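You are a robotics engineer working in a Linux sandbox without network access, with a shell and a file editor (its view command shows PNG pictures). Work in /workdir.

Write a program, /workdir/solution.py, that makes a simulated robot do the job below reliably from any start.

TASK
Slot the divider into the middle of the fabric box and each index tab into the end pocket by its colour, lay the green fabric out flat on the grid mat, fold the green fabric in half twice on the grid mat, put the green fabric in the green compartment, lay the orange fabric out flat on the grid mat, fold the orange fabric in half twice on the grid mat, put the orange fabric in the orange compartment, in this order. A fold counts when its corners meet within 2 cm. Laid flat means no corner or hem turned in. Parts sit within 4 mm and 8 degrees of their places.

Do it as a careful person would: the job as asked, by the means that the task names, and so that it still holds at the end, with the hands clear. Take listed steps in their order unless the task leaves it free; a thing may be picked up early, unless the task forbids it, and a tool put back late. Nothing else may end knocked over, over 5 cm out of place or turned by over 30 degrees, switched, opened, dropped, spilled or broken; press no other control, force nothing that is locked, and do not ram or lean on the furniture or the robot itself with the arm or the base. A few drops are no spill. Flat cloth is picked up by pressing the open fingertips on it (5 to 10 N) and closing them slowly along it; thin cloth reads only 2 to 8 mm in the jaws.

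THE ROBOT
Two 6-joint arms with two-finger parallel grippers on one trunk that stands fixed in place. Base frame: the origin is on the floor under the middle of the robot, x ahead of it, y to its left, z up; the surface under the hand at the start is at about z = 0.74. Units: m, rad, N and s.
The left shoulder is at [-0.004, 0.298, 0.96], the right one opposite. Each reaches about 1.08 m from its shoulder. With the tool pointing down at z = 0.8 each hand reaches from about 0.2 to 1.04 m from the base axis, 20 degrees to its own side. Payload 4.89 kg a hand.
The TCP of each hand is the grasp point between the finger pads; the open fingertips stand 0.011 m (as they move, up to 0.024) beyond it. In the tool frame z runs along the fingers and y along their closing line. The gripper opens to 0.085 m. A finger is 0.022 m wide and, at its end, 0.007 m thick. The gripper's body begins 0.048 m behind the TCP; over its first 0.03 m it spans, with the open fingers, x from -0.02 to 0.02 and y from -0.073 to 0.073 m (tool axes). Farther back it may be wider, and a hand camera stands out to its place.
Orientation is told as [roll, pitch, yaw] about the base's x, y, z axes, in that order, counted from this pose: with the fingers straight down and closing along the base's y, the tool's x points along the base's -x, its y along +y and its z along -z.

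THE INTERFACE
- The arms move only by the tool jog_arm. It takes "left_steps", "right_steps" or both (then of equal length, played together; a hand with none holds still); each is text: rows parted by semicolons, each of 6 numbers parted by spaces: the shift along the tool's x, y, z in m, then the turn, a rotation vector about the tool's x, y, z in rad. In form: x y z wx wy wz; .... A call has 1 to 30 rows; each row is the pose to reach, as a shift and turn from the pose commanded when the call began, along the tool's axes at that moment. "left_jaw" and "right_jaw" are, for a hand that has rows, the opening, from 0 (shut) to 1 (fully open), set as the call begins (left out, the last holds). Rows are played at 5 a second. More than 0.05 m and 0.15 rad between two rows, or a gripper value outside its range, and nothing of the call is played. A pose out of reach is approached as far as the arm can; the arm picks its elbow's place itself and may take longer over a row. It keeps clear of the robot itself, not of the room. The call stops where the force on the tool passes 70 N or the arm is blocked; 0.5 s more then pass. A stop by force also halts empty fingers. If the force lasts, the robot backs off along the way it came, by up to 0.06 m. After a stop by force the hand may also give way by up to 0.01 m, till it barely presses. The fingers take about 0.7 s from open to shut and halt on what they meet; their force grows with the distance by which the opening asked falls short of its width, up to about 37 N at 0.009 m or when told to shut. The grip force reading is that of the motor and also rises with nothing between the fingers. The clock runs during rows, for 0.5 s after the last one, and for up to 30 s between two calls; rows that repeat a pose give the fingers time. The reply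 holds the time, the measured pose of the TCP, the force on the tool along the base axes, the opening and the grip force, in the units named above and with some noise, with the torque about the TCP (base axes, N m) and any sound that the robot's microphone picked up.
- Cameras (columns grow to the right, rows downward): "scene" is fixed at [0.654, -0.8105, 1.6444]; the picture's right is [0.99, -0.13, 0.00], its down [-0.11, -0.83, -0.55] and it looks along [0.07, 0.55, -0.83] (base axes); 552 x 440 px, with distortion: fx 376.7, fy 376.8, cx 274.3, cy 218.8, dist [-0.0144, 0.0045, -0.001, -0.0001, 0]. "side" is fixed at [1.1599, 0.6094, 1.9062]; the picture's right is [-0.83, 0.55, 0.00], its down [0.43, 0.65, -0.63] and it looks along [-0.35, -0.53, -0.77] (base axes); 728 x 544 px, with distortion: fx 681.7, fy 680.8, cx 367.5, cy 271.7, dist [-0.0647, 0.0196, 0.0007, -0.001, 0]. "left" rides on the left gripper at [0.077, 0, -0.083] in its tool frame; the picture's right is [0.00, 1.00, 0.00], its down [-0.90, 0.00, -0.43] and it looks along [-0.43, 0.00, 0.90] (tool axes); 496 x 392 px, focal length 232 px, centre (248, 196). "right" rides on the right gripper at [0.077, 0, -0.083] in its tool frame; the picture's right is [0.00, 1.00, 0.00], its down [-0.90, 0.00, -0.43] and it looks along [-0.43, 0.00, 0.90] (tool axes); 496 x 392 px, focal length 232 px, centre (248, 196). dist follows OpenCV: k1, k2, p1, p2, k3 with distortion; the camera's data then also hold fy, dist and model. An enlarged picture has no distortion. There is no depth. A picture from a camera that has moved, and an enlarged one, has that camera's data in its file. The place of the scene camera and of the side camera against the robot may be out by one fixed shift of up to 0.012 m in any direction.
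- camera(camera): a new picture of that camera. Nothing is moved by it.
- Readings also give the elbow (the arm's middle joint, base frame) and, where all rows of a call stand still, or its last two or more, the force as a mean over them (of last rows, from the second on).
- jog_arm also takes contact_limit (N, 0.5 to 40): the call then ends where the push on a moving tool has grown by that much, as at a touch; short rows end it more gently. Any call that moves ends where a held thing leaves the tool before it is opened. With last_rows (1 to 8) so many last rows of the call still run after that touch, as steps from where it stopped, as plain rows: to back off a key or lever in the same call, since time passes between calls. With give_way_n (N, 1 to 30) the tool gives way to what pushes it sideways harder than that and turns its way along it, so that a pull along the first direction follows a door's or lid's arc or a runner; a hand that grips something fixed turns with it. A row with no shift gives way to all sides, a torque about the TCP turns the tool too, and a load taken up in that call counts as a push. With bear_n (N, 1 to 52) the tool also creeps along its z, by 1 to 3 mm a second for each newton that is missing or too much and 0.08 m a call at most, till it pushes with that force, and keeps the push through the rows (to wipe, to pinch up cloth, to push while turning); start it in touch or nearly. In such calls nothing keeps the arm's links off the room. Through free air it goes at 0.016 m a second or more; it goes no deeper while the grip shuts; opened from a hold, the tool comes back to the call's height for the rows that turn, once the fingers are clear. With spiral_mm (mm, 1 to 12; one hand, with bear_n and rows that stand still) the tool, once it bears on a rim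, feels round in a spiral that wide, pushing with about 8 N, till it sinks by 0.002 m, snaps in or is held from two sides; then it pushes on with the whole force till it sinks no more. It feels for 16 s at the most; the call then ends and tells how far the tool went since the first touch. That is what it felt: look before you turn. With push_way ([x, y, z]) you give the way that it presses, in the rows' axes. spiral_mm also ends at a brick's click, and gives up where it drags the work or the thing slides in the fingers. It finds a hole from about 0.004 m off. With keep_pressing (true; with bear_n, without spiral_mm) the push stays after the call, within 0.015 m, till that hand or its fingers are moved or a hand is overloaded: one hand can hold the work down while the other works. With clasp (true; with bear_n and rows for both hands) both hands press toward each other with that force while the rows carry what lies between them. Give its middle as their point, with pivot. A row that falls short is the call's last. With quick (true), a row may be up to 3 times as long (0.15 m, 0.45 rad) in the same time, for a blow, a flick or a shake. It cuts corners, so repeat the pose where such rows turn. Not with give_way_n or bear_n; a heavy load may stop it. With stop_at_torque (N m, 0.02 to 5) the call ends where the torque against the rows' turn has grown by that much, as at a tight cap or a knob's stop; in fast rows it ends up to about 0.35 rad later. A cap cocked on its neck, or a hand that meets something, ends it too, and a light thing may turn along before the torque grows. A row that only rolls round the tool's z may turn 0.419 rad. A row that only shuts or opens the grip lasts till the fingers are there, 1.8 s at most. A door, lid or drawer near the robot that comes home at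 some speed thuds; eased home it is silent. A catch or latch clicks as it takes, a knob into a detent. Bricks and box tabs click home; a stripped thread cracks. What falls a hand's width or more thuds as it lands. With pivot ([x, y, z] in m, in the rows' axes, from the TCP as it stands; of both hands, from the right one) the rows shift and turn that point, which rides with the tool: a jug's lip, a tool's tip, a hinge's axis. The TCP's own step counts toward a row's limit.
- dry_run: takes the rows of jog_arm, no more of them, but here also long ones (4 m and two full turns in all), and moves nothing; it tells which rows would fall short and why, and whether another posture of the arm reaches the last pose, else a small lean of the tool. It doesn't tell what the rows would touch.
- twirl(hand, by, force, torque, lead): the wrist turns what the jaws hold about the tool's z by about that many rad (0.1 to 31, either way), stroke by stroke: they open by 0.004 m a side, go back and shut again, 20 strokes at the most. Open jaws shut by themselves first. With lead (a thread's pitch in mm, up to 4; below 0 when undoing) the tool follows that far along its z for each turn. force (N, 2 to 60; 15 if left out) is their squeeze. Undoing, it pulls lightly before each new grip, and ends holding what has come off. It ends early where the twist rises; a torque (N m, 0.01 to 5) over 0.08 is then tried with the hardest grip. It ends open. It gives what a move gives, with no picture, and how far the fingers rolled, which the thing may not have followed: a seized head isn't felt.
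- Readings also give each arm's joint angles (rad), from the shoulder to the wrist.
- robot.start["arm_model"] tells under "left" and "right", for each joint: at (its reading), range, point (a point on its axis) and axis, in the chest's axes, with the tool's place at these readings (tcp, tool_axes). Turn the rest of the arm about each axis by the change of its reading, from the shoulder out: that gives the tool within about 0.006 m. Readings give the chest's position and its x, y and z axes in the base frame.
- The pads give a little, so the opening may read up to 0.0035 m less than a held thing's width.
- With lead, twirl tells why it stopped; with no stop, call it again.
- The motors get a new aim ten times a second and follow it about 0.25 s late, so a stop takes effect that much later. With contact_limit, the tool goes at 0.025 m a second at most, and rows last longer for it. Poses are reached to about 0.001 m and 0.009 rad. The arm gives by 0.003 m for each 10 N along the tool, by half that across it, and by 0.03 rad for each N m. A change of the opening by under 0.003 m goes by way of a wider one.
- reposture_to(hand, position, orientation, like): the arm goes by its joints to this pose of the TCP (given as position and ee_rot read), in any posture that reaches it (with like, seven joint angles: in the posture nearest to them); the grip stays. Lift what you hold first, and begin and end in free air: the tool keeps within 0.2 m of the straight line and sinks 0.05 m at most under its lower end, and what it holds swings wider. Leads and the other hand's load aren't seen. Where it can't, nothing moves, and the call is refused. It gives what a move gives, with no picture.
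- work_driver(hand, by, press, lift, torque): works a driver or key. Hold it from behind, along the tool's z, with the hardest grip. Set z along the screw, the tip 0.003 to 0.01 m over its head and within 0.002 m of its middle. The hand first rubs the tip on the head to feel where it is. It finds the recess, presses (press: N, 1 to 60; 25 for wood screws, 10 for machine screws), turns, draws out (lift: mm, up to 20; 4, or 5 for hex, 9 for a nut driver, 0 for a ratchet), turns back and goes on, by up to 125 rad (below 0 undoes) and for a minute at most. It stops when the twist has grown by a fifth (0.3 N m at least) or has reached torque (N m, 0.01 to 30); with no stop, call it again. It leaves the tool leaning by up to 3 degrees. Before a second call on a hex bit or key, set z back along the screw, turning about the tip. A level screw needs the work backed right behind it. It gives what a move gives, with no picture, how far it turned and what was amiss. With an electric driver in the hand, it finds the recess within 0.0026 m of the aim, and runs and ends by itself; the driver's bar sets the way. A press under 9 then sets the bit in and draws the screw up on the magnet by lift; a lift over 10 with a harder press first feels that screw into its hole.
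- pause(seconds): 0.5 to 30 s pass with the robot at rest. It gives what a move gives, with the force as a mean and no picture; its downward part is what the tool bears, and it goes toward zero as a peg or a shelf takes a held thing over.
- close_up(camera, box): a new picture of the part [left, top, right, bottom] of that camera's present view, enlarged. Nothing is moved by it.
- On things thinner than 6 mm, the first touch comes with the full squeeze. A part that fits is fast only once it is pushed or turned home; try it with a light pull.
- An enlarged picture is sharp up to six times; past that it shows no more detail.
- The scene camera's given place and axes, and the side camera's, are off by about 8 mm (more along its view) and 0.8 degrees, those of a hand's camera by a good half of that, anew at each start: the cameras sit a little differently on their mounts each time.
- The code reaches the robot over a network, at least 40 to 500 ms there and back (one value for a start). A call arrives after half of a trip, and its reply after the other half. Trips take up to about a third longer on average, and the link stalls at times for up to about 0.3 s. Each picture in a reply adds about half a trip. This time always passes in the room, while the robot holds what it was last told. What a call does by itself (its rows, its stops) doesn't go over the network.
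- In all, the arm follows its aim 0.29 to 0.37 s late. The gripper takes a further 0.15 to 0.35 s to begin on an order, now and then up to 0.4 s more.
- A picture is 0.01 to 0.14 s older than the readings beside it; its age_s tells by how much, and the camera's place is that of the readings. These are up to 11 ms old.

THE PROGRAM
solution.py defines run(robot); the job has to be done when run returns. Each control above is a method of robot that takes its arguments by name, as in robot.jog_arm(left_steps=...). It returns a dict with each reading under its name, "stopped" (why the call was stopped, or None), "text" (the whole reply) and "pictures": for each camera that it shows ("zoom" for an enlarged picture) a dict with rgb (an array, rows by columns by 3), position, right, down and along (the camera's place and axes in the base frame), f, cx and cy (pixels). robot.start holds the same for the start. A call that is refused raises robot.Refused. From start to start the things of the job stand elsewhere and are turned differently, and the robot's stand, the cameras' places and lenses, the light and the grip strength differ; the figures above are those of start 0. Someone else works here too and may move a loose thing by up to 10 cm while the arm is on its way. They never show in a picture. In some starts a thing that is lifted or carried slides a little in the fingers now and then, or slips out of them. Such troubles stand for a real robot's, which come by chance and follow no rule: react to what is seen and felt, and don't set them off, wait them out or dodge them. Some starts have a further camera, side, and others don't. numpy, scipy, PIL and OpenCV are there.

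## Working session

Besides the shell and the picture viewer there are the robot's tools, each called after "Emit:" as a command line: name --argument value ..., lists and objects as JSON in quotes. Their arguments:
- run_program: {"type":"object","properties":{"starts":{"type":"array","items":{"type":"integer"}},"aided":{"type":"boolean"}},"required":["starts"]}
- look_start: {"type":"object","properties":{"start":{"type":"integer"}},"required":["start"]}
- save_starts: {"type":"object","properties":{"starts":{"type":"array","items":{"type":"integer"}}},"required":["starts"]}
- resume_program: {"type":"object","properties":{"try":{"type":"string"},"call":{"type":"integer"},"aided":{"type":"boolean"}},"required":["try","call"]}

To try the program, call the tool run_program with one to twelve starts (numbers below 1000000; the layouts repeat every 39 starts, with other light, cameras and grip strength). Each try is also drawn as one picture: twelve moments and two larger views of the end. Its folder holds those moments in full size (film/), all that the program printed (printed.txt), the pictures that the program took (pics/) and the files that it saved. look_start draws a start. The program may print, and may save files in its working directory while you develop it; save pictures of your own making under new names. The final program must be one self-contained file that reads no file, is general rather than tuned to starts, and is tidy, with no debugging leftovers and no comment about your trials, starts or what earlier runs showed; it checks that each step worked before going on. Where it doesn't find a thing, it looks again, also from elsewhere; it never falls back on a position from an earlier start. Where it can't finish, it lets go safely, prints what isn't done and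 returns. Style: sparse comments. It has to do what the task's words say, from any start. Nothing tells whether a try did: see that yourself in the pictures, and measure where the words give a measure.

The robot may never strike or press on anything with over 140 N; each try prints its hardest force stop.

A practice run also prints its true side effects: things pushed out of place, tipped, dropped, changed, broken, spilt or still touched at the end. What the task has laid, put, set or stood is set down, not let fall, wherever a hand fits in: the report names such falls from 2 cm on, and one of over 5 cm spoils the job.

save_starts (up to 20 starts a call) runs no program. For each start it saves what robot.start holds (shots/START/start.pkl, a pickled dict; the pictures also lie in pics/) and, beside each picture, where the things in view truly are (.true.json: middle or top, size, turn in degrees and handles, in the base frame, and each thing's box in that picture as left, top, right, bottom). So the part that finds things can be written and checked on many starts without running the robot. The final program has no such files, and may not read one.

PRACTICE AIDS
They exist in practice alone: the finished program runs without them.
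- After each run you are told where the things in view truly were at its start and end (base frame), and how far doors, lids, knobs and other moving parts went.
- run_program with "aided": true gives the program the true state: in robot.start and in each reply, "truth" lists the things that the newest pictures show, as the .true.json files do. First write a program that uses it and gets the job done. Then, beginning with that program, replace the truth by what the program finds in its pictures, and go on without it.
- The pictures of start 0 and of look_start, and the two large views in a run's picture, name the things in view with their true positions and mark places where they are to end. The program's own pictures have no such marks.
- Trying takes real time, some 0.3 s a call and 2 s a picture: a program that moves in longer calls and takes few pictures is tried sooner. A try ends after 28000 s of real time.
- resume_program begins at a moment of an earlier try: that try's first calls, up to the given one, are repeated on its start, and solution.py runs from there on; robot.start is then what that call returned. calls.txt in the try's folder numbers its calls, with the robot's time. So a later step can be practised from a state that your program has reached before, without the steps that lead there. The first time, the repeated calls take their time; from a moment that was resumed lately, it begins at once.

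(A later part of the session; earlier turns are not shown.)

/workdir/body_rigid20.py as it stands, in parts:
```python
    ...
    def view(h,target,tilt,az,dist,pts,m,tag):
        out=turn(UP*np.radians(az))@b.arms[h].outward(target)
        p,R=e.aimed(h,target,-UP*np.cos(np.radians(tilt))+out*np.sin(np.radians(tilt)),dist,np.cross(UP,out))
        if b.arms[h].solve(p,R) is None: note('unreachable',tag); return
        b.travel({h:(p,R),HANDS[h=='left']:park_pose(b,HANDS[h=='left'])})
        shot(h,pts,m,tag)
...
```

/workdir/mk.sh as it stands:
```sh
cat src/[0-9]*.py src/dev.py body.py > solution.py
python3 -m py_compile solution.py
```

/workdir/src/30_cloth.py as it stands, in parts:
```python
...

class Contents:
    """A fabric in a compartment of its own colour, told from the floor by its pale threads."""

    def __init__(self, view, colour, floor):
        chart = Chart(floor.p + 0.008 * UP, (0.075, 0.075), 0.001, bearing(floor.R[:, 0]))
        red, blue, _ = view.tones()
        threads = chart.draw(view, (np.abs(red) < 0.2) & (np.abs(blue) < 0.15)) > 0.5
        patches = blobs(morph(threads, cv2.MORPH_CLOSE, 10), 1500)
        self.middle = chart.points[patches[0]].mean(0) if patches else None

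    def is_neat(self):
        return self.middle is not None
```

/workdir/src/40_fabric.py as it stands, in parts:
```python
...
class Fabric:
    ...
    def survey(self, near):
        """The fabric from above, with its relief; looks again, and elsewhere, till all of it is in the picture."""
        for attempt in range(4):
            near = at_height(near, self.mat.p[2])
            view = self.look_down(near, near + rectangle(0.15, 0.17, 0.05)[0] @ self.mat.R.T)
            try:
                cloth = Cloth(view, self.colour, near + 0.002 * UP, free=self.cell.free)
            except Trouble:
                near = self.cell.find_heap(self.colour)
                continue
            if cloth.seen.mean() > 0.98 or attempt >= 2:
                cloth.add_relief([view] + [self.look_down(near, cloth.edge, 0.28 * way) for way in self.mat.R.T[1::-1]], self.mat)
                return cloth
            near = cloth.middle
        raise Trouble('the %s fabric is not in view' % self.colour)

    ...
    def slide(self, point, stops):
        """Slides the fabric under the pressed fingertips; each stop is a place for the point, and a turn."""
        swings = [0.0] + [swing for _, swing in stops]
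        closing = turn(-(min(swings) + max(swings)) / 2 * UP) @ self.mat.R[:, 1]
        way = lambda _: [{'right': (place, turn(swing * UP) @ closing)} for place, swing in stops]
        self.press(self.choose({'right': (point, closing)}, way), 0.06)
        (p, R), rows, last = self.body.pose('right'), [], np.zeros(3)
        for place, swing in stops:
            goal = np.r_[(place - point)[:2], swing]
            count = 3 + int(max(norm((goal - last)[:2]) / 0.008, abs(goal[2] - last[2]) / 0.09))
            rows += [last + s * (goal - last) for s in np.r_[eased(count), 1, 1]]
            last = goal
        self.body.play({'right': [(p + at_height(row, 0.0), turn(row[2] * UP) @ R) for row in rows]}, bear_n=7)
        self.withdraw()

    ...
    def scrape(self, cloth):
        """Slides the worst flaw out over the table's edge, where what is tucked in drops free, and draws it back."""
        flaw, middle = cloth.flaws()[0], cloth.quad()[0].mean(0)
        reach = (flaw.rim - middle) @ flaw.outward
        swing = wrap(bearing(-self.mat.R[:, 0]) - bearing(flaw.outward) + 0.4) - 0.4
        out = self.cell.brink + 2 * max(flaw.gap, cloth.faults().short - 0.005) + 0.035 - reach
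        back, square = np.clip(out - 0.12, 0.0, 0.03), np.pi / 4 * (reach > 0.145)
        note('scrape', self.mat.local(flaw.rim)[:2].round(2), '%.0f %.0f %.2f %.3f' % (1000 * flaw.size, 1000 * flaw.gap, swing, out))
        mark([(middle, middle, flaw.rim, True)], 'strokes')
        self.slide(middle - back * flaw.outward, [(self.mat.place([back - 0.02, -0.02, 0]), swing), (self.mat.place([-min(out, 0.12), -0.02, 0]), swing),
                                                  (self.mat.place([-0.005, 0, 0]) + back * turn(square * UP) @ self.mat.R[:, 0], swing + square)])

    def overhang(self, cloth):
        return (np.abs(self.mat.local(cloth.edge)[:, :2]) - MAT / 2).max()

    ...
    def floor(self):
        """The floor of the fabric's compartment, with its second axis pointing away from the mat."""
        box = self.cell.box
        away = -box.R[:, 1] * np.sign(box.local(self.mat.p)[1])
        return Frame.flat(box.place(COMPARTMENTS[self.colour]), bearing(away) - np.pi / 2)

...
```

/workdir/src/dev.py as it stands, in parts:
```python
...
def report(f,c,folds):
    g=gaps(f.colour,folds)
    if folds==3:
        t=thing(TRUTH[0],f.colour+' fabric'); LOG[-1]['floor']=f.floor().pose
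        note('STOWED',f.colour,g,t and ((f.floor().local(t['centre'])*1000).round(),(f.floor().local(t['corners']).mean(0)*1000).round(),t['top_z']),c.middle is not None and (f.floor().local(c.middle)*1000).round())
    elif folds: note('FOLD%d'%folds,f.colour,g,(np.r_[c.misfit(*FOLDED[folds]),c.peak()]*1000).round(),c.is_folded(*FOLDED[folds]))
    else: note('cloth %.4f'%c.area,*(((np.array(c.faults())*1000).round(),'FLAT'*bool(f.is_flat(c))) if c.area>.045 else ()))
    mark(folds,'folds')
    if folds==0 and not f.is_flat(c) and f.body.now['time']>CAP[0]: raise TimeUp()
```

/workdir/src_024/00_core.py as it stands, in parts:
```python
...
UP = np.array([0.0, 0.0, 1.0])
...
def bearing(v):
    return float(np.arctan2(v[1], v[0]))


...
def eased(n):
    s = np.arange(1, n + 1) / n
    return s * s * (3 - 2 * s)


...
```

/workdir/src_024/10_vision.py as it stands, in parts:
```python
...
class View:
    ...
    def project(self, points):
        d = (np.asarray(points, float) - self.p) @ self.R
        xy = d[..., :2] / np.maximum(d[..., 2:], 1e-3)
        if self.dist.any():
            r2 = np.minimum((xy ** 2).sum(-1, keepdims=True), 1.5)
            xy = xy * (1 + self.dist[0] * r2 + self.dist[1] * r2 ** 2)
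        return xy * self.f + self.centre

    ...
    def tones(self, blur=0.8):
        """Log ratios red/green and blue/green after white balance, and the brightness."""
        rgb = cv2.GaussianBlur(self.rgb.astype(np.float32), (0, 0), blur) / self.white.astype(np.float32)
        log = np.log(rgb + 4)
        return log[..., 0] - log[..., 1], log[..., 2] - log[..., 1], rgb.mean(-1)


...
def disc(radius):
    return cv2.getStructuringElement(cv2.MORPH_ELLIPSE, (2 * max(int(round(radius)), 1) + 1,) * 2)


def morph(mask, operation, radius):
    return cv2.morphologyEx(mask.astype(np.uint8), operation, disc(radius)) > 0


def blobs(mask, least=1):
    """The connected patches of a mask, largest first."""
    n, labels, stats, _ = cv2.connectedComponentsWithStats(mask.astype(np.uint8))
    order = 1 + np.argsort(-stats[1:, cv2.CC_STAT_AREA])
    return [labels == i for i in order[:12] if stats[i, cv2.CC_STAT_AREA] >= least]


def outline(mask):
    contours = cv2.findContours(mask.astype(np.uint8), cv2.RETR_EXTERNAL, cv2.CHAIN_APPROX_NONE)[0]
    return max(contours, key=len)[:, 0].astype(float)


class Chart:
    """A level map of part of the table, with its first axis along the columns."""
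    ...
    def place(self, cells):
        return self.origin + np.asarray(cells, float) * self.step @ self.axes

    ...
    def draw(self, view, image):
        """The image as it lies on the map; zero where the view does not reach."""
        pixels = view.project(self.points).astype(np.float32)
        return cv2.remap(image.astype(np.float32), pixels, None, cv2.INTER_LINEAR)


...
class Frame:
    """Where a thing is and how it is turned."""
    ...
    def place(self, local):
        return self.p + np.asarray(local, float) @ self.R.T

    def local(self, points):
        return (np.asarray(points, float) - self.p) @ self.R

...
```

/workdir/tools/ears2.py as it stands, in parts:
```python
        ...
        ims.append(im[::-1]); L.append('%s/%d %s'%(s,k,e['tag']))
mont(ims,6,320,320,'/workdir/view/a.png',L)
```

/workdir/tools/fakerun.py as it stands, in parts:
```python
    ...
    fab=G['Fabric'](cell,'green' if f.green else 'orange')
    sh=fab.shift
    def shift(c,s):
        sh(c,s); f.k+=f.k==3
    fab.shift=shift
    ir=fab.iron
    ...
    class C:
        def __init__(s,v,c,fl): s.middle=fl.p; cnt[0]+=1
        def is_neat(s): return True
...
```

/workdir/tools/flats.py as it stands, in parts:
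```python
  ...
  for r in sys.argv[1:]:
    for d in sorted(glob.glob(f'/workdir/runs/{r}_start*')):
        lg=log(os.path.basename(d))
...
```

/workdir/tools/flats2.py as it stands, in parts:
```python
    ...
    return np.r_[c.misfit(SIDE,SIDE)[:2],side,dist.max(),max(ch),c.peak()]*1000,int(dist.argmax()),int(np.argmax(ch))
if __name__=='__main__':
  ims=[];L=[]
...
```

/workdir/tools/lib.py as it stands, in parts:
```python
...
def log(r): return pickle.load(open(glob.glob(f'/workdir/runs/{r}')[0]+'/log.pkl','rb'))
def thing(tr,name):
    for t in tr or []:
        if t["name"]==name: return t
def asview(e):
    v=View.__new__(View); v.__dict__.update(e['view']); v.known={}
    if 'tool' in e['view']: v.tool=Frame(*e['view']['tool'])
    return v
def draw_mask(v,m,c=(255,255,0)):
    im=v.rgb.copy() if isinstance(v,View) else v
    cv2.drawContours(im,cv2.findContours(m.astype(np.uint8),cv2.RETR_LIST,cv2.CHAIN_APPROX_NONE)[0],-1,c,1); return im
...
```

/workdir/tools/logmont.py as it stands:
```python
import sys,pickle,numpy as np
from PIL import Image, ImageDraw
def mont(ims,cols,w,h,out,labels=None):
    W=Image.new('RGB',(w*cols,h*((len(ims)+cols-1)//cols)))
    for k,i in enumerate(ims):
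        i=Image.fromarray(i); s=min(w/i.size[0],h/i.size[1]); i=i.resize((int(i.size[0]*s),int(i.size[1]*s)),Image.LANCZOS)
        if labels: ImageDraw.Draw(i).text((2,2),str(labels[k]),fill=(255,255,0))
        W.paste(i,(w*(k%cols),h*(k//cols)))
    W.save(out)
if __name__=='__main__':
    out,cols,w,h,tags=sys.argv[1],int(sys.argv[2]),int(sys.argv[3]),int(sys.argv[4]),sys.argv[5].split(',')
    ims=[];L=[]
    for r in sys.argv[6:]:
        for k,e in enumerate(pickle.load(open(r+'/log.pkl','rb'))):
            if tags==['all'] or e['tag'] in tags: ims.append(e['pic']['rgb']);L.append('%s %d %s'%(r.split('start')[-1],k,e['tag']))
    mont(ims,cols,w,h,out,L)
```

```bash
cd /workdir && python3 - <<'E'
p='src/40_fabric.py'; s=open(p).read()
a=s.index("        self.slide(middle - back * flaw.outward"); b=s.index("    def overhang(self")
s=s[:a]+'''        stops = [(back - 0.02, -0.02, 0.1 * swing), (back - 0.02, -0.02, swing), (-min(out, 0.12), -0.02, swing),
                 (back * np.cos(square) - 0.005, back * np.sin(square), swing + square)]
        self.slide(middle - back * flaw.outward, [(self.mat.place([u, v, 0]), angle) for u, v, angle in stops])

'''+s[b:]
s=s.replace("for s in np.r_[eased(count), 1, 1]]","for s in np.r_[eased(count), 1]]")
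s=s.replace("if cloth.seen.mean() > 0.98 or attempt >= 2:","if cloth.seen.all() or attempt >= 2:")
open(p,'w').write(s)
E
cd tools; cat > stow2.py <<'E'
from lib import *
def cases(runs):
  for r in runs:
    for d in sorted(glob.glob(f'/workdir/runs/{r}_start*')):
        try: lg=log(os.path.basename(d))
        except Exception: continue
        for k,e in enumerate(lg):
            if 'floor' in e: yield d.split('/')[-1].replace('_start','/')+'/%d'%k,e
if __name__=='__main__':
  ims=[];L=[]
  for n,e in cases(sys.argv[1:]):
    v=asview(e); fl=Frame(*e['floor']); ch=Chart(fl.p+.008*UP,(.1,.1),.0007,bearing(fl.R[:,0]))
    im=cv2.remap(v.rgb,v.project(ch.points).astype(np.float32),None,cv2.INTER_LINEAR); im=np.clip(im*(170/max(np.percentile(im,85),60)),0,255).astype(np.uint8)
    t=thing(e['truth'],e['colour']+' fabric'); ims.append(im[::-1]); L.append(n+' z%.0f'%((t['top_z']-.746)*1000))
  mont(ims,6,320,320,'/workdir/view/a.png',L)
E
python3 stow2.py 024
```

```text
(no output)
```

View /workdir/view/a.png

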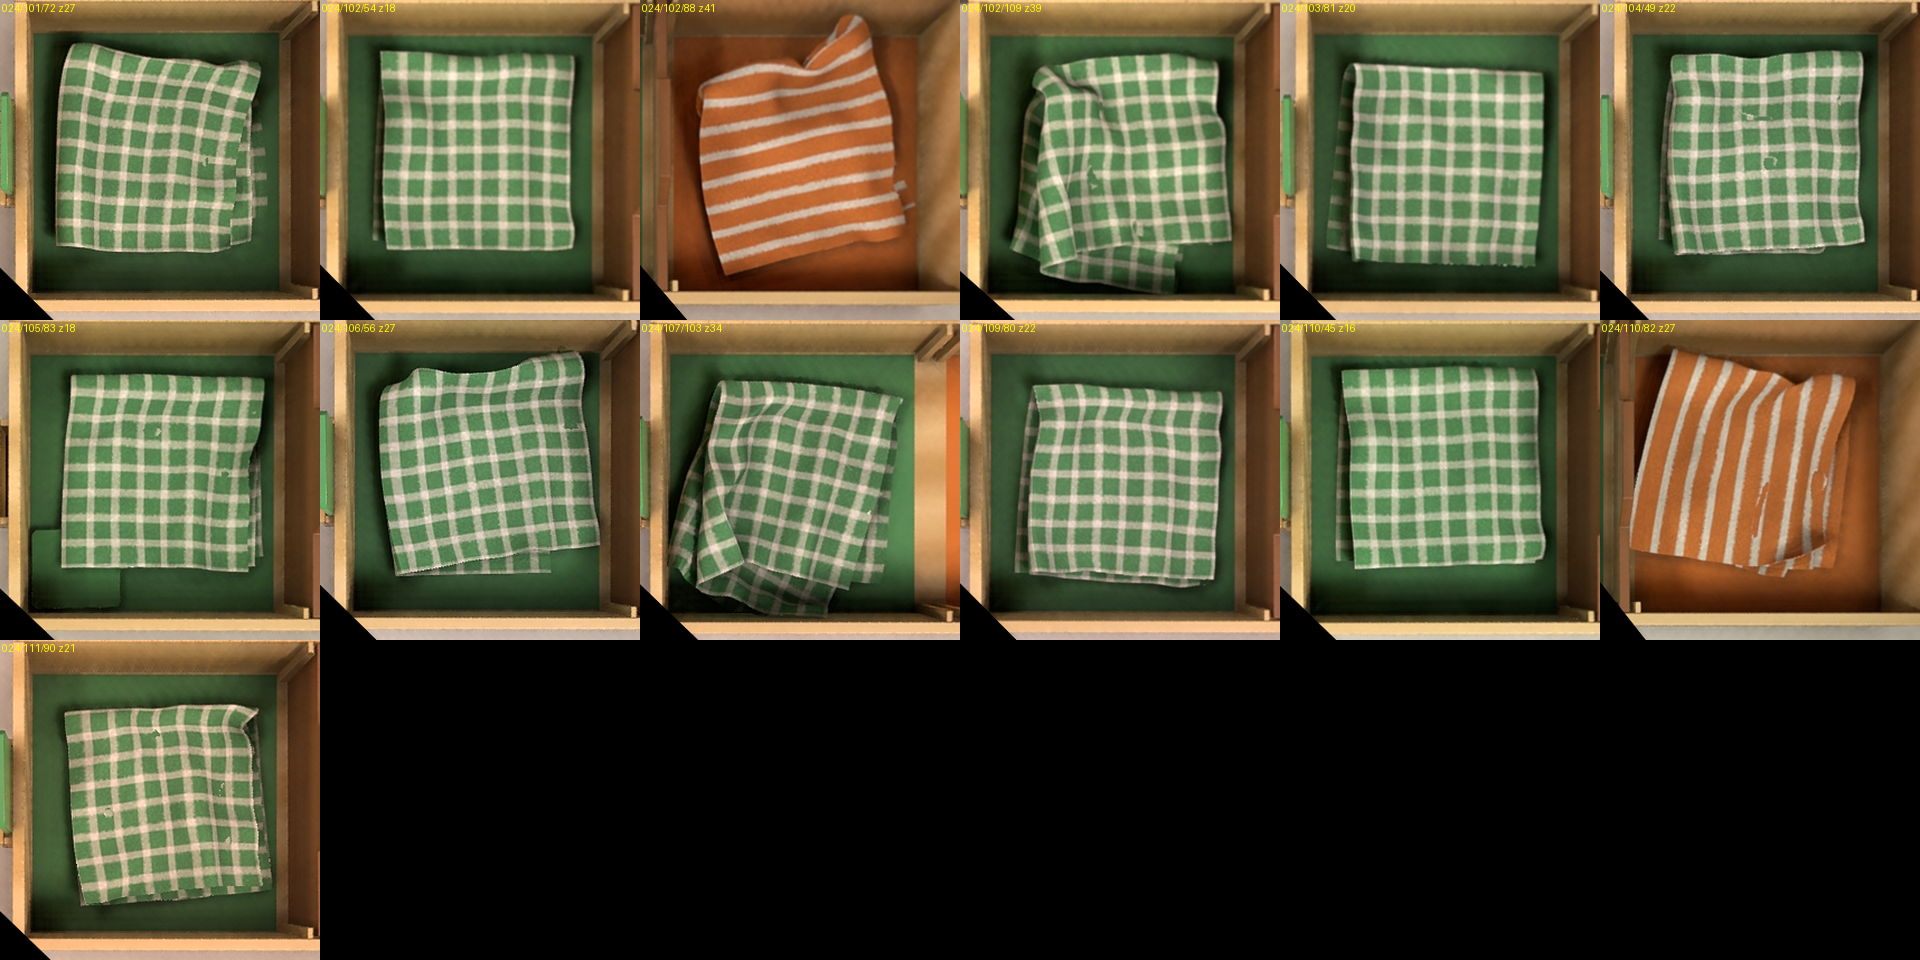

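```bash
cd /workdir && python3 - <<'E'
p='src/30_cloth.py'; s=open(p).read()
a=s.index("class Contents:")
s=s[:a]+'''class Contents:
    """A fabric in a compartment of its own colour, told from the floor by its pale threads."""

    def __init__(self, view, colour, floor):
        chart = Chart(floor.p + 0.008 * UP, (0.082, 0.086), 0.001, bearing(floor.R[:, 0]))
        red, blue, _ = view.tones()
        dye = chart.draw(view, -red if colour == 'green' else red)
        pale = (np.abs(dye) < 0.2) & (chart.draw(view, np.abs(blue)) < 0.19) & (cv2.morphologyEx(dye, cv2.MORPH_BLACKHAT, disc(5)) > 0.1)
        patches = blobs(morph(np.pad(morph(pale, cv2.MORPH_OPEN, 1), 20), cv2.MORPH_CLOSE, 10)[20:-20, 20:-20], 1500)
        self.middle = chart.points[patches[0]].mean(0) if patches else None
        if patches:
            self.mask = ndimage.binary_fill_holes(patches[0])
            self.sides = np.sort(cv2.minAreaRect(outline(self.mask).astype(np.float32))[1]) * chart.step
            self.fill = self.mask.sum() * chart.step ** 2 / self.sides.prod()
            slope = (cv2.Sobel(dye, -1, 1, 0, ksize=5) + 1j * cv2.Sobel(dye, -1, 0, 1, ksize=5))[morph(self.mask, cv2.MORPH_ERODE, 2)]
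            self.order = abs((np.abs(slope) ** 2 * np.exp(4j * np.angle(slope))).sum()) / (np.abs(slope) ** 2).sum()

    def is_neat(self):
        return self.middle is not None and 0.095 < self.sides[0] and self.sides[1] < 0.14 and self.fill > 0.8 and self.order > 0.55
'''
open(p,'w').write(s)
E
cd tools; cat > stow3.py <<'E'
from stow2 import *
ims=[];L=[]
for n,e in cases(sys.argv[1:]):
    v=asview(e); fl=Frame(*e['floor']); c=Contents(v,e['colour'],fl); ch=Chart(fl.p+.008*UP,(.082,.086),.001,bearing(fl.R[:,0]))
    im=cv2.remap(v.rgb,v.project(ch.points).astype(np.float32),None,cv2.INTER_LINEAR); im=np.clip(im*(170/max(np.percentile(im,85),60)),0,255).astype(np.uint8)
    if c.middle is None: ims.append(im[::-1]); L.append(n+' none'); continue
    im=draw_mask(im,c.mask,(255,0,255)); ims.append(im[::-1]); L.append(n[4:]+' %.0f %.0f f%.2f o%.2f %s'%(*c.sides*1000,c.fill,c.order,'OK'*bool(c.is_neat())))
mont(ims,7,274,280,'/workdir/view/a.png',L)
E
python3 stow3.py 024
```

```text
(no output)
```

View /workdir/view/a.png

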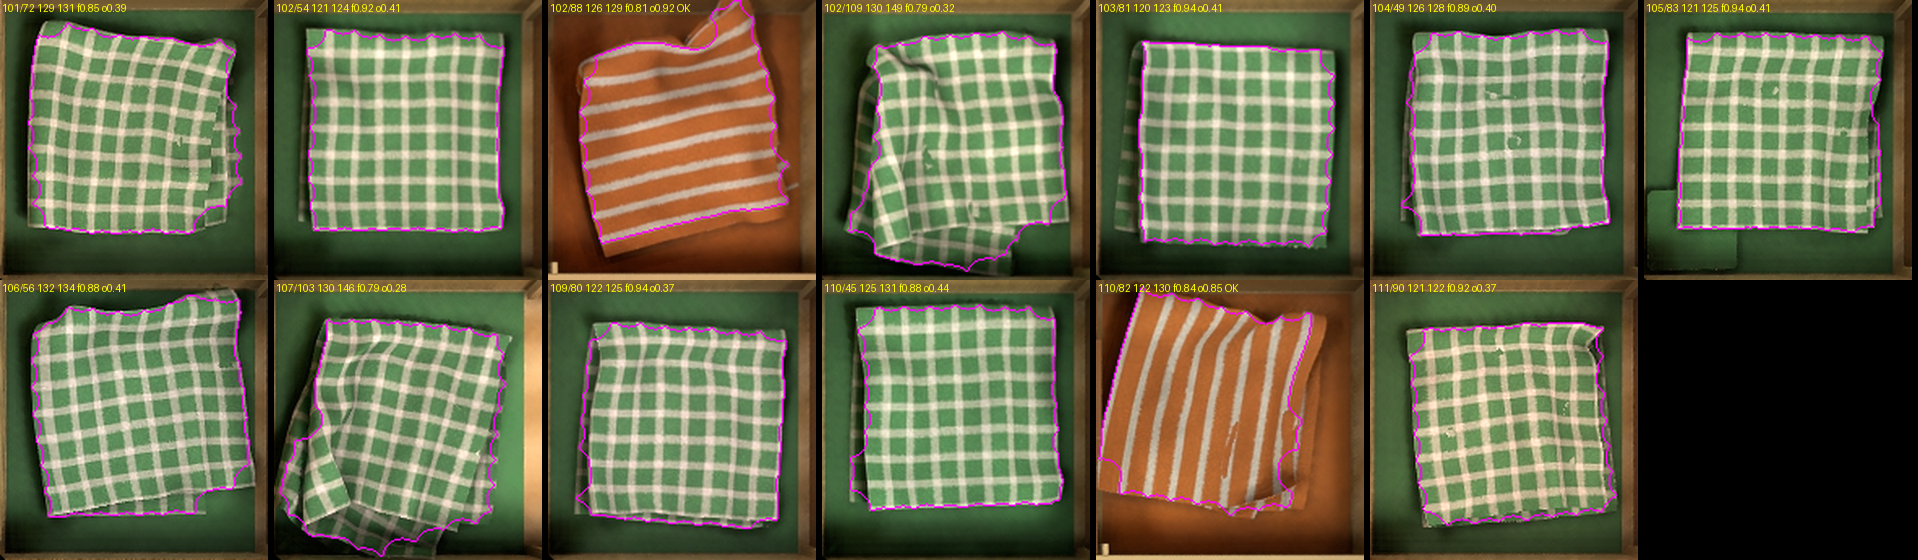

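```bash
cd /workdir && python3 - <<'E'
p='src/30_cloth.py'; s=open(p).read()
a=s.index("        self.middle = chart.points[patches[0]].mean(0) if patches else None")
s=s[:a]+'''        self.middle, self.sides, self.fill = None, np.zeros(2), 0.0
        if patches:
            mask = ndimage.binary_fill_holes(patches[0])
            self.middle = chart.points[mask].mean(0)
            self.sides = np.sort(cv2.minAreaRect(outline(mask).astype(np.float32))[1]) * chart.step
            self.fill = mask.sum() * chart.step ** 2 / self.sides.prod()

    def is_neat(self):
        return self.sides[0] > 0.1 and self.sides[1] < 0.138 and self.fill > 0.8
'''
open(p,'w').write(s)
p='src/dev.py'; s=open(p).read()
s=s.replace("c.middle is not None and (f.floor().local(c.middle)*1000).round())","(c.sides*1000).round(),'%.2f'%c.fill,c.is_neat())")
open(p,'w').write(s)
p='tools/fakerun.py'; s=open(p).read()
s=s.replace("sh=fab.shift","sh=fab.centre").replace("def shift(c,s):\n        sh(c,s)","def shift(c):\n        sh(c)").replace("fab.shift=shift","fab.centre=shift").replace("s.middle=fl.p;","s.middle=fl.p; s.sides=np.zeros(2); s.fill=1.;")
open(p,'w').write(s)
E
sh mk.sh; cd tools; python3 fakerun.py 0 1 2>&1 | cut -c1-150 | tail -70
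```

```text
  ROOM 153 0.014
  ROOM 154 0.013
  ROOM 155 0.013
  ROOM 156 0.013
  ROOM 157 0.013
  ROOM 158 0.013
  ROOM 159 0.013
  ROOM 160 0.013
  ROOM 161 0.013
  ROOM 162 0.013
[17 9 #5] cloth 0.0101
[17 9 #5] hang [-0.05 -0.29] 1.02 True
[39 46 #8] cloth 0.0298
[39 46 #8] pair 2.68/2.68 n1 hem 1.0 t0.0 [-0.04  0.11]C1.00 [ 0.12 -0.01]C0.70
[47 69 #8] taut 0.350 0.152 -0.6
[63 95 #11] cloth 0.0586 [ 3. -1. 27. 22.  1.  2.] 
[63 95 #11] scrape [-0.05 -0.16] 36 22 -1.28 0.098
[75 117 #14] cloth 0.0586 [ 3. -1. 27. 22.  1.  2.] 
[75 117 #14] flaw [-0.03 -0.1 ] 37 0
[85 133 #14] flaw [0.08 0.08] 13 0
[95 149 #14] flaw [ 0.15 -0.05] 9 0
[101 154 #17] cloth 0.0586 [ 3. -1. 27. 22.  1.  2.] 
[101 154 #17] pair 3.25/3.25 n1 hem 1.0 t0.0 [0.03 0.13]C1.00 [ 0.12 -0.04]C0.99
[109 177 #17] taut 0.347 0.156 -0.6
[125 202 #20] cloth 0.0591 [ 3. -3.  3.  1.  3.  3.] FLAT
[125 202 #20] shift [ 0.05 -0.  ] 0.15
[136 216 #23] cloth 0.0591 [ 3. -3.  1.  1.  1.  2.] FLAT
[152 241 #26] FOLD1 green None [ 4. -2.  1.  2.] True
[168 270 #29] FOLD2 green None [ 3. -2.  1.  3.] True
[180 291 #31] STOWED green None None [0. 0.] 1.00 True

  ROOM 165 0.014
  ROOM 166 0.013
  ROOM 167 0.013
  ROOM 168 0.013
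  ROOM 169 0.013
  ROOM 170 0.013
  ROOM 171 0.013
  ROOM 172 0.013
  ROOM 173 0.013
  ROOM 174 0.013
[17 10 #5] cloth 0.0097
[17 10 #5] hang [ 0.07 -0.32] 0.99 True
[40 54 #8] cloth 0.0294
[40 54 #8] pair 2.65/2.65 n1 hem -1.0 t0.0 [-0.02  0.11]C0.99 [-0.18 -0.01]C0.70
[48 78 #8] taut 0.339 0.152 0.2
[64 101 #11] cloth 0.0580 [ 4. -2. 27. 22.  3.  3.] 
[64 101 #11] scrape [ 0.11 -0.13] 37 22 -2.29 0.098
[77 128 #14] cloth 0.0580 [ 4. -2. 27. 22.  2.  3.] 
[77 128 #14] flaw [ 0.07 -0.08] 37 0
[87 143 #14] flaw [-0.09  0.12] 24 0
[87 143 #14] flaw [ 0.11 -0.01] 24 0
[97 159 #14] flaw [0.11 0.11] 23 0
[113 181 #17] cloth 0.0580 [ 4. -2. 27. 22.  2.  3.] 
[113 181 #17] pair 3.24/3.24 n1 hem 1.0 t0.2 [-0.09  0.1 ]C0.98 [0.11 0.08]C1.00
[121 203 #17] taut 0.330 0.156 0.2
[137 228 #20] cloth 0.0590 [ 3. -3.  2.  2.  2.  2.] FLAT
[137 228 #20] shift [ 0.049 -0.   ] 0.15
[148 242 #23] cloth 0.0591 [ 3. -2.  1.  2.  1.  1.] FLAT
[164 267 #26] FOLD1 orange None [ 3. -2.  1.  2.] True
[180 296 #29] FOLD2 orange None [ 3. -1.  1.  4.] True
[192 318 #31] STOWED orange None None [0. 0.] 1.00 True
```

Emit:
run_program --starts '[112,113,114,115,116,117,118,119,120,121,122,123]' --aided true

```text
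start 112: the program ran to its end; ended at 1061 s after 520 calls; force stops 0; side effects: none; picture: runs/025_start112/film.png
truly, at the start (base frame, m): divider middle [0.947, -0.293, 0.779], turned -91.0 degrees; green index tab middle [0.902, -0.343, 0.774], turned -91.0 degrees; orange index tab middle [0.903, -0.243, 0.774], turned -91.0 degrees; green fabric middle [0.621, -0.487, 0.755]; grid mat top [0.725, -0.226, 0.74], turned -99.0 degrees; green compartment top [0.719, 0.069, 0.746], turned -99.0 degrees; orange fabric middle [0.807, -0.548, 0.756]; orange compartment top [0.891, 0.042, 0.746], turned -99.0 degrees; fabric box middle [0.805, 0.055, 0.765], turned -99.0 degrees; doll bodice middle [0.655, 0.319, 0.758], turned -119.0 degrees; hat bobble middle [0.576, 0.332, 0.749], turned -99.0 degrees
truly, at the end (base frame, m): divider middle [0.803, 0.056, 0.779], turned -99.0 degrees; green index tab middle [0.629, 0.084, 0.79], turned -99.0 degrees; orange index tab middle [0.977, 0.028, 0.79], turned -99.0 degrees; green fabric middle [0.72, 0.067, 0.751]; grid mat top [0.725, -0.226, 0.74], turned -99.0 degrees; green compartment top [0.717, 0.069, 0.746], turned -99.0 degrees; orange fabric middle [0.807, -0.548, 0.756]; orange compartment top [0.889, 0.042, 0.746], turned -99.0 degrees; hat bobble middle [0.576, 0.332, 0.749], turned -99.0 degrees; doll bodice middle [0.655, 0.319, 0.758], turned -119.0 degrees; fabric box middle [0.803, 0.056, 0.765], turned -99.0 degrees; doll hat middle [0.743, 0.3, 0.748], turned -99.0 degrees; yellow doll t-shirt middle [0.694, -0.855, 0.761]; doll shoe middle [0.596, 0.419, 0.747], turned -129.0 degrees; striped doll stocking middle [0.677, 0.397, 0.758], turned -99.0 degrees; divider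 block middle [0.925, -0.293, 0.75], turned -91.0 degrees

start 113: the program ran to its end; ended at 1000 s after 458 calls; force stops 0; side effects: none; picture: runs/025_start113/film.png
truly, at the start (base frame, m): divider middle [0.97, -0.282, 0.779], turned -115.0 degrees; green index tab middle [0.909, -0.309, 0.774], turned -115.0 degrees; orange index tab middle [0.951, -0.218, 0.774], turned -115.0 degrees; green fabric middle [0.621, -0.487, 0.755]; grid mat top [0.725, -0.226, 0.74], turned -99.0 degrees; green compartment top [0.719, 0.069, 0.746], turned -99.0 degrees; orange fabric middle [0.807, -0.548, 0.756]; orange compartment top [0.891, 0.042, 0.746], turned -99.0 degrees; fabric box middle [0.805, 0.055, 0.765], turned -99.0 degrees; doll bodice middle [0.655, 0.319, 0.758], turned -119.0 degrees
truly, at the end (base frame, m): divider middle [0.805, 0.056, 0.779], turned -99.0 degrees; green index tab middle [0.63, 0.084, 0.79], turned -99.0 degrees; orange index tab middle [0.98, 0.028, 0.79], turned -99.0 degrees; green fabric middle [0.737, -0.255, 0.748]; grid mat top [0.725, -0.226, 0.74], turned -99.0 degrees; green compartment top [0.719, 0.069, 0.746], turned -99.0 degrees; orange fabric middle [0.807, -0.548, 0.756]; orange compartment top [0.891, 0.042, 0.746], turned -99.0 degrees; hat bobble middle [0.576, 0.332, 0.749], turned -99.0 degrees; doll bodice middle [0.655, 0.319, 0.758], turned -119.0 degrees; doll hat middle [0.743, 0.3, 0.748], turned -99.0 degrees; fabric box middle [0.805, 0.055, 0.765], turned -99.0 degrees; divider block middle [0.95, -0.273, 0.75], turned -115.0 degrees; doll shoe middle [0.596, 0.419, 0.747], turned -129.0 degrees; striped doll stocking middle [0.677, 0.397, 0.758], turned -99.0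 degrees

start 114: the program ran to its end; ended at 1083 s after 504 calls; force stops 0; side effects: none; picture: runs/025_start114/film.png
truly, at the start (base frame, m): divider middle [0.965, -0.259, 0.779], turned -91.0 degrees; green index tab middle [0.921, -0.309, 0.774], turned -91.0 degrees; orange index tab middle [0.922, -0.209, 0.774], turned -91.0 degrees; green fabric middle [0.62, -0.487, 0.755]; grid mat top [0.725, -0.226, 0.74], turned -99.0 degrees; green compartment top [0.719, 0.069, 0.746], turned -99.0 degrees; orange fabric middle [0.807, -0.548, 0.756]; orange compartment top [0.891, 0.042, 0.746], turned -99.0 degrees; fabric box middle [0.805, 0.055, 0.765], turned -99.0 degrees; doll bodice middle [0.655, 0.319, 0.758], turned -119.0 degrees; hat bobble middle [0.576, 0.332, 0.749], turned -99.0 degrees; doll hat middle [0.743, 0.3, 0.748], turned -99.0 degrees
truly, at the end (base frame, m): divider middle [0.807, 0.055, 0.779], turned -99.0 degrees; green index tab middle [0.632, 0.082, 0.79], turned -99.0 degrees; orange index tab middle [0.981, 0.027, 0.79], turned -100.0 degrees; green fabric middle [0.706, -0.196, 0.746]; grid mat top [0.725, -0.226, 0.74], turned -99.0 degrees; green compartment top [0.721, 0.069, 0.746], turned -99.0 degrees; orange fabric middle [0.807, -0.548, 0.756]; orange compartment top [0.892, 0.041, 0.746], turned -99.0 degrees; hat bobble middle [0.576, 0.332, 0.749], turned -99.0 degrees; doll bodice middle [0.655, 0.319, 0.758], turned -119.0 degrees; divider block middle [0.942, -0.259, 0.75], turned -91.0 degrees; doll hat middle [0.743, 0.3, 0.748], turned -99.0 degrees; fabric box middle [0.807, 0.055, 0.765], turned -99.0 degrees; doll shoe middle [0.596, 0.419, 0.747], turned -129.0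 degrees; striped doll stocking middle [0.677, 0.397, 0.758], turned -99.0 degrees

start 115: the program ran to its end; ended at 953 s after 472 calls; force stops 0; side effects: none; picture: runs/025_start115/film.png
truly, at the start (base frame, m): divider middle [0.989, -0.174, 0.779], turned -109.0 degrees; green index tab middle [0.931, -0.207, 0.774], turned -109.0 degrees; orange index tab middle [0.963, -0.113, 0.774], turned -109.0 degrees; green fabric middle [0.62, -0.487, 0.755]; grid mat top [0.725, -0.226, 0.74], turned -99.0 degrees; green compartment top [0.719, 0.069, 0.746], turned -99.0 degrees; orange fabric middle [0.807, -0.548, 0.756]; orange compartment top [0.891, 0.042, 0.746], turned -99.0 degrees; fabric box middle [0.805, 0.055, 0.765], turned -99.0 degrees
truly, at the end (base frame, m): divider middle [0.805, 0.062, 0.779], turned -99.0 degrees; green index tab middle [0.631, 0.09, 0.79], turned -99.0 degrees; orange index tab middle [0.98, 0.034, 0.79], turned -99.0 degrees; green fabric middle [0.737, -0.18, 0.748]; grid mat top [0.725, -0.226, 0.74], turned -99.0 degrees; green compartment top [0.719, 0.075, 0.746], turned -99.0 degrees; orange fabric middle [0.807, -0.548, 0.756]; orange compartment top [0.891, 0.048, 0.746], turned -99.0 degrees; hat bobble middle [0.576, 0.332, 0.749], turned -99.0 degrees; doll bodice middle [0.655, 0.319, 0.758], turned -119.0 degrees; fabric box middle [0.805, 0.062, 0.765], turned -99.0 degrees; doll hat middle [0.743, 0.3, 0.748], turned -99.0 degrees; doll shoe middle [0.596, 0.419, 0.747], turned -129.0 degrees; striped doll stocking middle [0.677, 0.397, 0.758], turned -99.0 degrees; divider block middle [0.967, -0.167, 0.75], turned -108.0 degrees

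start 116: the program ran to its end; ended at 1129 s after 484 calls; force stops 0; side effects: none; picture: runs/025_start116/film.png
truly, at the start (base frame, m): divider middle [0.974, -0.199, 0.779], turned -128.0 degrees; green index tab middle [0.909, -0.211, 0.774], turned -128.0 degrees; orange index tab middle [0.97, -0.132, 0.774], turned -128.0 degrees; green fabric middle [0.621, -0.487, 0.755]; grid mat top [0.725, -0.226, 0.74], turned -99.0 degrees; green compartment top [0.719, 0.069, 0.746], turned -99.0 degrees; orange fabric middle [0.807, -0.548, 0.756]; orange compartment top [0.891, 0.042, 0.746], turned -99.0 degrees; fabric box middle [0.805, 0.055, 0.765], turned -99.0 degrees; yellow doll t-shirt middle [0.694, -0.855, 0.761]; doll bodice middle [0.655, 0.319, 0.758], turned -119.0 degrees; hat bobble middle [0.576, 0.332, 0.749], turned -99.0 degrees; doll hat middle [0.743, 0.3, 0.748], turned -99.0 degrees
truly, at the end (base frame, m): divider middle [0.974, -0.199, 0.779], turned -128.0 degrees; green index tab middle [0.631, 0.083, 0.79], turned -99.0 degrees; orange index tab middle [0.98, 0.028, 0.79], turned -100.0 degrees; green fabric middle [0.722, 0.075, 0.75]; grid mat top [0.725, -0.226, 0.74], turned -99.0 degrees; green compartment top [0.719, 0.069, 0.746], turned -99.0 degrees; orange fabric middle [0.807, -0.548, 0.756]; orange compartment top [0.891, 0.042, 0.746], turned -99.0 degrees; hat bobble middle [0.576, 0.332, 0.749], turned -99.0 degrees; doll bodice middle [0.655, 0.319, 0.758], turned -119.0 degrees; doll hat middle [0.743, 0.3, 0.748], turned -99.0 degrees; fabric box middle [0.805, 0.056, 0.765], turned -99.0 degrees; yellow doll t-shirt middle [0.694, -0.855, 0.761]; doll shoe middle [0.596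, 0.419, 0.747], turned -129.0 degrees; striped doll stocking middle [0.677, 0.397, 0.758], turned -99.0 degrees

start 117: the program ran to its end; ended at 1018 s after 523 calls; force stops 0; side effects: none; picture: runs/025_start117/film.png
truly, at the start (base frame, m): divider middle [0.939, -0.334, 0.779], turned -118.0 degrees; green index tab middle [0.877, -0.357, 0.774], turned -118.0 degrees; orange index tab middle [0.924, -0.269, 0.774], turned -118.0 degrees; green fabric middle [0.62, -0.487, 0.755]; grid mat top [0.725, -0.226, 0.74], turned -99.0 degrees; green compartment top [0.719, 0.069, 0.746], turned -99.0 degrees; orange fabric middle [0.807, -0.548, 0.756]; orange compartment top [0.891, 0.042, 0.746], turned -99.0 degrees; fabric box middle [0.805, 0.055, 0.765], turned -99.0 degrees
truly, at the end (base frame, m): divider middle [0.804, 0.06, 0.779], turned -98.0 degrees; green index tab middle [0.629, 0.087, 0.79], turned -99.0 degrees; orange index tab middle [0.978, 0.034, 0.79], turned -99.0 degrees; green fabric middle [0.724, 0.069, 0.751]; grid mat top [0.725, -0.226, 0.74], turned -99.0 degrees; green compartment top [0.718, 0.073, 0.746], turned -99.0 degrees; orange fabric middle [0.748, -0.207, 0.749]; orange compartment top [0.89, 0.047, 0.746], turned -99.0 degrees; hat bobble middle [0.576, 0.332, 0.749], turned -99.0 degrees; doll bodice middle [0.655, 0.319, 0.758], turned -119.0 degrees; divider block middle [0.921, -0.324, 0.75], turned -118.0 degrees; fabric box middle [0.804, 0.06, 0.765], turned -99.0 degrees; doll hat middle [0.743, 0.3, 0.748], turned -99.0 degrees; doll shoe middle [0.596, 0.419, 0.747], turned -129.0 degrees; striped doll stocking middle [0.677, 0.397, 0.758], turned -99.0 degrees

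start 118: the program ran to its end; ended at 1016 s after 489 calls; force stops 0; side effects: none; picture: runs/025_start118/film.png
truly, at the start (base frame, m): divider middle [0.97, -0.267, 0.779], turned -123.0 degrees; green index tab middle [0.906, -0.285, 0.774], turned -123.0 degrees; orange index tab middle [0.96, -0.201, 0.774], turned -123.0 degrees; green fabric middle [0.62, -0.487, 0.755]; grid mat top [0.725, -0.226, 0.74], turned -99.0 degrees; green compartment top [0.719, 0.069, 0.746], turned -99.0 degrees; orange fabric middle [0.807, -0.548, 0.756]; orange compartment top [0.891, 0.042, 0.746], turned -99.0 degrees; fabric box middle [0.805, 0.055, 0.765], turned -99.0 degrees; doll bodice middle [0.655, 0.319, 0.758], turned -119.0 degrees; hat bobble middle [0.576, 0.332, 0.749], turned -99.0 degrees
truly, at the end (base frame, m): divider middle [0.804, 0.062, 0.779], turned -99.0 degrees; green index tab middle [0.63, 0.089, 0.79], turned -99.0 degrees; orange index tab middle [0.979, 0.035, 0.79], turned -100.0 degrees; green fabric middle [0.719, 0.073, 0.751]; grid mat top [0.725, -0.226, 0.74], turned -99.0 degrees; green compartment top [0.718, 0.075, 0.746], turned -99.0 degrees; orange fabric middle [0.807, -0.548, 0.756]; orange compartment top [0.89, 0.048, 0.746], turned -99.0 degrees; hat bobble middle [0.576, 0.332, 0.749], turned -99.0 degrees; doll bodice middle [0.655, 0.319, 0.758], turned -119.0 degrees; fabric box middle [0.804, 0.062, 0.765], turned -99.0 degrees; doll hat middle [0.743, 0.3, 0.748], turned -99.0 degrees; yellow doll t-shirt middle [0.694, -0.856, 0.761]; doll shoe middle [0.596, 0.419, 0.747], turned -129.0 degrees; striped doll stocking middle [0.677, 0.397, 0.758], turned -99.0 degrees

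start 119: the program ran to its end; ended at 953 s after 377 calls; force stops 0; side effects: none; picture: runs/025_start119/film.png
truly, at the start (base frame, m): divider middle [1.008, -0.23, 0.779], turned -125.0 degrees; green index tab middle [0.943, -0.246, 0.774], turned -125.0 degrees; orange index tab middle [1.001, -0.164, 0.774], turned -125.0 degrees; green fabric middle [0.62, -0.487, 0.755]; grid mat top [0.725, -0.226, 0.74], turned -99.0 degrees; green compartment top [0.719, 0.069, 0.746], turned -99.0 degrees; orange fabric middle [0.807, -0.548, 0.756]; orange compartment top [0.891, 0.042, 0.746], turned -99.0 degrees; fabric box middle [0.805, 0.055, 0.765], turned -99.0 degrees; doll bodice middle [0.655, 0.319, 0.758], turned -119.0 degrees; hat bobble middle [0.576, 0.332, 0.749], turned -99.0 degrees; doll hat middle [0.743, 0.3, 0.748], turned -99.0 degrees
truly, at the end (base frame, m): divider middle [1.008, -0.23, 0.779], turned -125.0 degrees; green index tab middle [0.631, 0.085, 0.79], turned -100.0 degrees; orange index tab middle [0.98, 0.028, 0.79], turned -99.0 degrees; green fabric middle [0.723, 0.07, 0.75]; grid mat top [0.725, -0.226, 0.74], turned -99.0 degrees; green compartment top [0.72, 0.071, 0.746], turned -99.0 degrees; orange fabric middle [0.716, -0.224, 0.742]; orange compartment top [0.891, 0.043, 0.746], turned -99.0 degrees; hat bobble middle [0.576, 0.332, 0.749], turned -99.0 degrees; doll bodice middle [0.655, 0.319, 0.758], turned -119.0 degrees; doll hat middle [0.743, 0.3, 0.748], turned -99.0 degrees; fabric box middle [0.805, 0.057, 0.765], turned -99.0 degrees; doll shoe middle [0.596, 0.419, 0.747], turned -129.0 degrees; striped doll stocking middle [0.677, 0.397, 0.758], turned -99.0 degrees

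start 120: the program ran to its end; ended at 339 s after 177 calls; force stops 0; side effects: green fabric is still touched; picture: runs/025_start120/film.png
truly, at the start (base frame, m): divider middle [1.013, -0.217, 0.779], turned -123.0 degrees; green index tab middle [0.949, -0.235, 0.774], turned -123.0 degrees; orange index tab middle [1.003, -0.151, 0.774], turned -123.0 degrees; green fabric middle [0.621, -0.487, 0.755]; grid mat top [0.725, -0.226, 0.74], turned -99.0 degrees; green compartment top [0.719, 0.069, 0.746], turned -99.0 degrees; orange fabric middle [0.807, -0.548, 0.756]; orange compartment top [0.891, 0.042, 0.746], turned -99.0 degrees; fabric box middle [0.805, 0.055, 0.765], turned -99.0 degrees
truly, at the end (base frame, m): divider middle [0.804, 0.055, 0.779], turned -99.0 degrees; green index tab middle [0.63, 0.083, 0.79], turned -99.0 degrees; orange index tab middle [0.979, 0.028, 0.79], turned -99.0 degrees; green fabric middle [0.747, -0.283, 0.742]; grid mat top [0.725, -0.226, 0.74], turned -99.0 degrees; green compartment top [0.718, 0.069, 0.746], turned -99.0 degrees; orange fabric middle [0.807, -0.548, 0.756]; orange compartment top [0.89, 0.042, 0.746], turned -99.0 degrees; divider block middle [0.994, -0.205, 0.75], turned -123.0 degrees; fabric box middle [0.804, 0.056, 0.765], turned -99.0 degrees; hat bobble middle [0.576, 0.332, 0.749], turned -99.0 degrees; doll bodice middle [0.655, 0.319, 0.758], turned -119.0 degrees; doll hat middle [0.743, 0.3, 0.748], turned -99.0 degrees; doll shoe middle [0.596, 0.419, 0.747], turned -129.0 degrees; striped doll stocking middle [0.677, 0.397, 0.758], turned -99.0 degrees

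start 121: the program ran to its end; ended at 1089 s after 745 calls; force stops 0; side effects: none; picture: runs/025_start121/film.png
truly, at the start (base frame, m): divider middle [0.938, -0.302, 0.779], turned -98.0 degrees; green index tab middle [0.887, -0.345, 0.774], turned -98.0 degrees; orange index tab middle [0.901, -0.246, 0.774], turned -98.0 degrees; green fabric middle [0.621, -0.487, 0.755]; grid mat top [0.725, -0.226, 0.74], turned -99.0 degrees; green compartment top [0.719, 0.069, 0.746], turned -99.0 degrees; orange fabric middle [0.807, -0.548, 0.756]; orange compartment top [0.891, 0.042, 0.746], turned -99.0 degrees; fabric box middle [0.805, 0.055, 0.765], turned -99.0 degrees; doll bodice middle [0.655, 0.319, 0.758], turned -119.0 degrees; hat bobble middle [0.576, 0.332, 0.749], turned -99.0 degrees; yellow doll t-shirt middle [0.694, -0.855, 0.761]
truly, at the end (base frame, m): divider middle [0.776, -0.055, 0.781], turned -94.0 degrees; green index tab middle [0.63, 0.084, 0.79], turned -99.0 degrees; orange index tab middle [0.772, -0.191, 0.742], turned -94.0 degrees; green fabric middle [0.71, -0.228, 0.744]; grid mat top [0.725, -0.226, 0.74], turned -99.0 degrees; green compartment top [0.719, 0.069, 0.746], turned -99.0 degrees; orange fabric middle [0.807, -0.548, 0.756]; orange compartment top [0.891, 0.042, 0.746], turned -99.0 degrees; hat bobble middle [0.576, 0.332, 0.749], turned -99.0 degrees; doll bodice middle [0.655, 0.319, 0.758], turned -119.0 degrees; divider block middle [0.918, -0.299, 0.75], turned -99.0 degrees; doll hat middle [0.743, 0.3, 0.748], turned -99.0 degrees; fabric box middle [0.805, 0.056, 0.765], turned -99.0 degrees; doll shoe middle [0.596, 0.419, 0.747], turned -129.0 degrees; striped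 doll stocking middle [0.677, 0.397, 0.758], turned -99.0 degrees

start 122: the program ran to its end; ended at 963 s after 472 calls; force stops 0; side effects: none; picture: runs/025_start122/film.png
truly, at the start (base frame, m): divider middle [0.961, -0.268, 0.779], turned -131.0 degrees; green index tab middle [0.895, -0.277, 0.774], turned -131.0 degrees; orange index tab middle [0.961, -0.201, 0.774], turned -131.0 degrees; green fabric middle [0.621, -0.487, 0.755]; grid mat top [0.725, -0.226, 0.74], turned -99.0 degrees; green compartment top [0.719, 0.069, 0.746], turned -99.0 degrees; orange fabric middle [0.807, -0.548, 0.756]; orange compartment top [0.891, 0.042, 0.746], turned -99.0 degrees; fabric box middle [0.805, 0.055, 0.765], turned -99.0 degrees
truly, at the end (base frame, m): divider middle [0.805, 0.055, 0.779], turned -99.0 degrees; green index tab middle [0.631, 0.082, 0.79], turned -99.0 degrees; orange index tab middle [0.98, 0.028, 0.79], turned -99.0 degrees; green fabric middle [0.718, -0.198, 0.745]; grid mat top [0.725, -0.226, 0.74], turned -99.0 degrees; green compartment top [0.719, 0.069, 0.746], turned -99.0 degrees; orange fabric middle [0.807, -0.548, 0.756]; orange compartment top [0.891, 0.042, 0.746], turned -99.0 degrees; hat bobble middle [0.576, 0.332, 0.749], turned -99.0 degrees; doll bodice middle [0.655, 0.319, 0.758], turned -119.0 degrees; doll hat middle [0.743, 0.3, 0.748], turned -99.0 degrees; fabric box middle [0.805, 0.055, 0.765], turned -99.0 degrees; divider block middle [0.945, -0.253, 0.75], turned -131.0 degrees; doll shoe middle [0.596, 0.419, 0.747], turned -129.0 degrees; striped doll stocking middle [0.677, 0.397, 0.758], turned -99.0 degrees

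start 123: the program ran to its end; ended at 982 s after 449 calls; force stops 0; side effects: none; picture: runs/025_start123/film.png
truly, at the start (base frame, m): divider middle [0.964, -0.304, 0.779], turned -101.0 degrees; green index tab middle [0.912, -0.344, 0.774], turned -101.0 degrees; orange index tab middle [0.93, -0.246, 0.774], turned -101.0 degrees; green fabric middle [0.621, -0.487, 0.755]; grid mat top [0.725, -0.226, 0.74], turned -99.0 degrees; green compartment top [0.719, 0.069, 0.746], turned -99.0 degrees; orange fabric middle [0.807, -0.548, 0.756]; orange compartment top [0.891, 0.042, 0.746], turned -99.0 degrees; fabric box middle [0.805, 0.055, 0.765], turned -99.0 degrees; doll bodice middle [0.655, 0.319, 0.758], turned -119.0 degrees; hat bobble middle [0.576, 0.332, 0.749], turned -99.0 degrees; doll hat middle [0.743, 0.3, 0.748], turned -99.0 degrees; yellow doll t-shirt middle [0.694, -0.855, 0.761]
truly, at the end (base frame, m): divider middle [0.804, 0.055, 0.779], turned -99.0 degrees; green index tab middle [0.631, 0.083, 0.79], turned -98.0 degrees; orange index tab middle [0.979, 0.029, 0.79], turned -100.0 degrees; green fabric middle [0.658, -0.204, 0.744]; grid mat top [0.725, -0.226, 0.74], turned -99.0 degrees; green compartment top [0.719, 0.069, 0.746], turned -99.0 degrees; orange fabric middle [0.807, -0.548, 0.756]; orange compartment top [0.891, 0.042, 0.746], turned -99.0 degrees; hat bobble middle [0.576, 0.332, 0.749], turned -99.0 degrees; doll bodice middle [0.655, 0.319, 0.758], turned -119.0 degrees; doll hat middle [0.743, 0.3, 0.748], turned -99.0 degrees; fabric box middle [0.805, 0.056, 0.765], turned -99.0 degrees; divider block middle [0.942, -0.299, 0.75], turned -101.0 degrees; doll shoe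 middle [0.596, 0.419, 0.747], turned -129.0 degrees; striped doll stocking middle [0.677, 0.397, 0.758], turned -99.0 degrees
```

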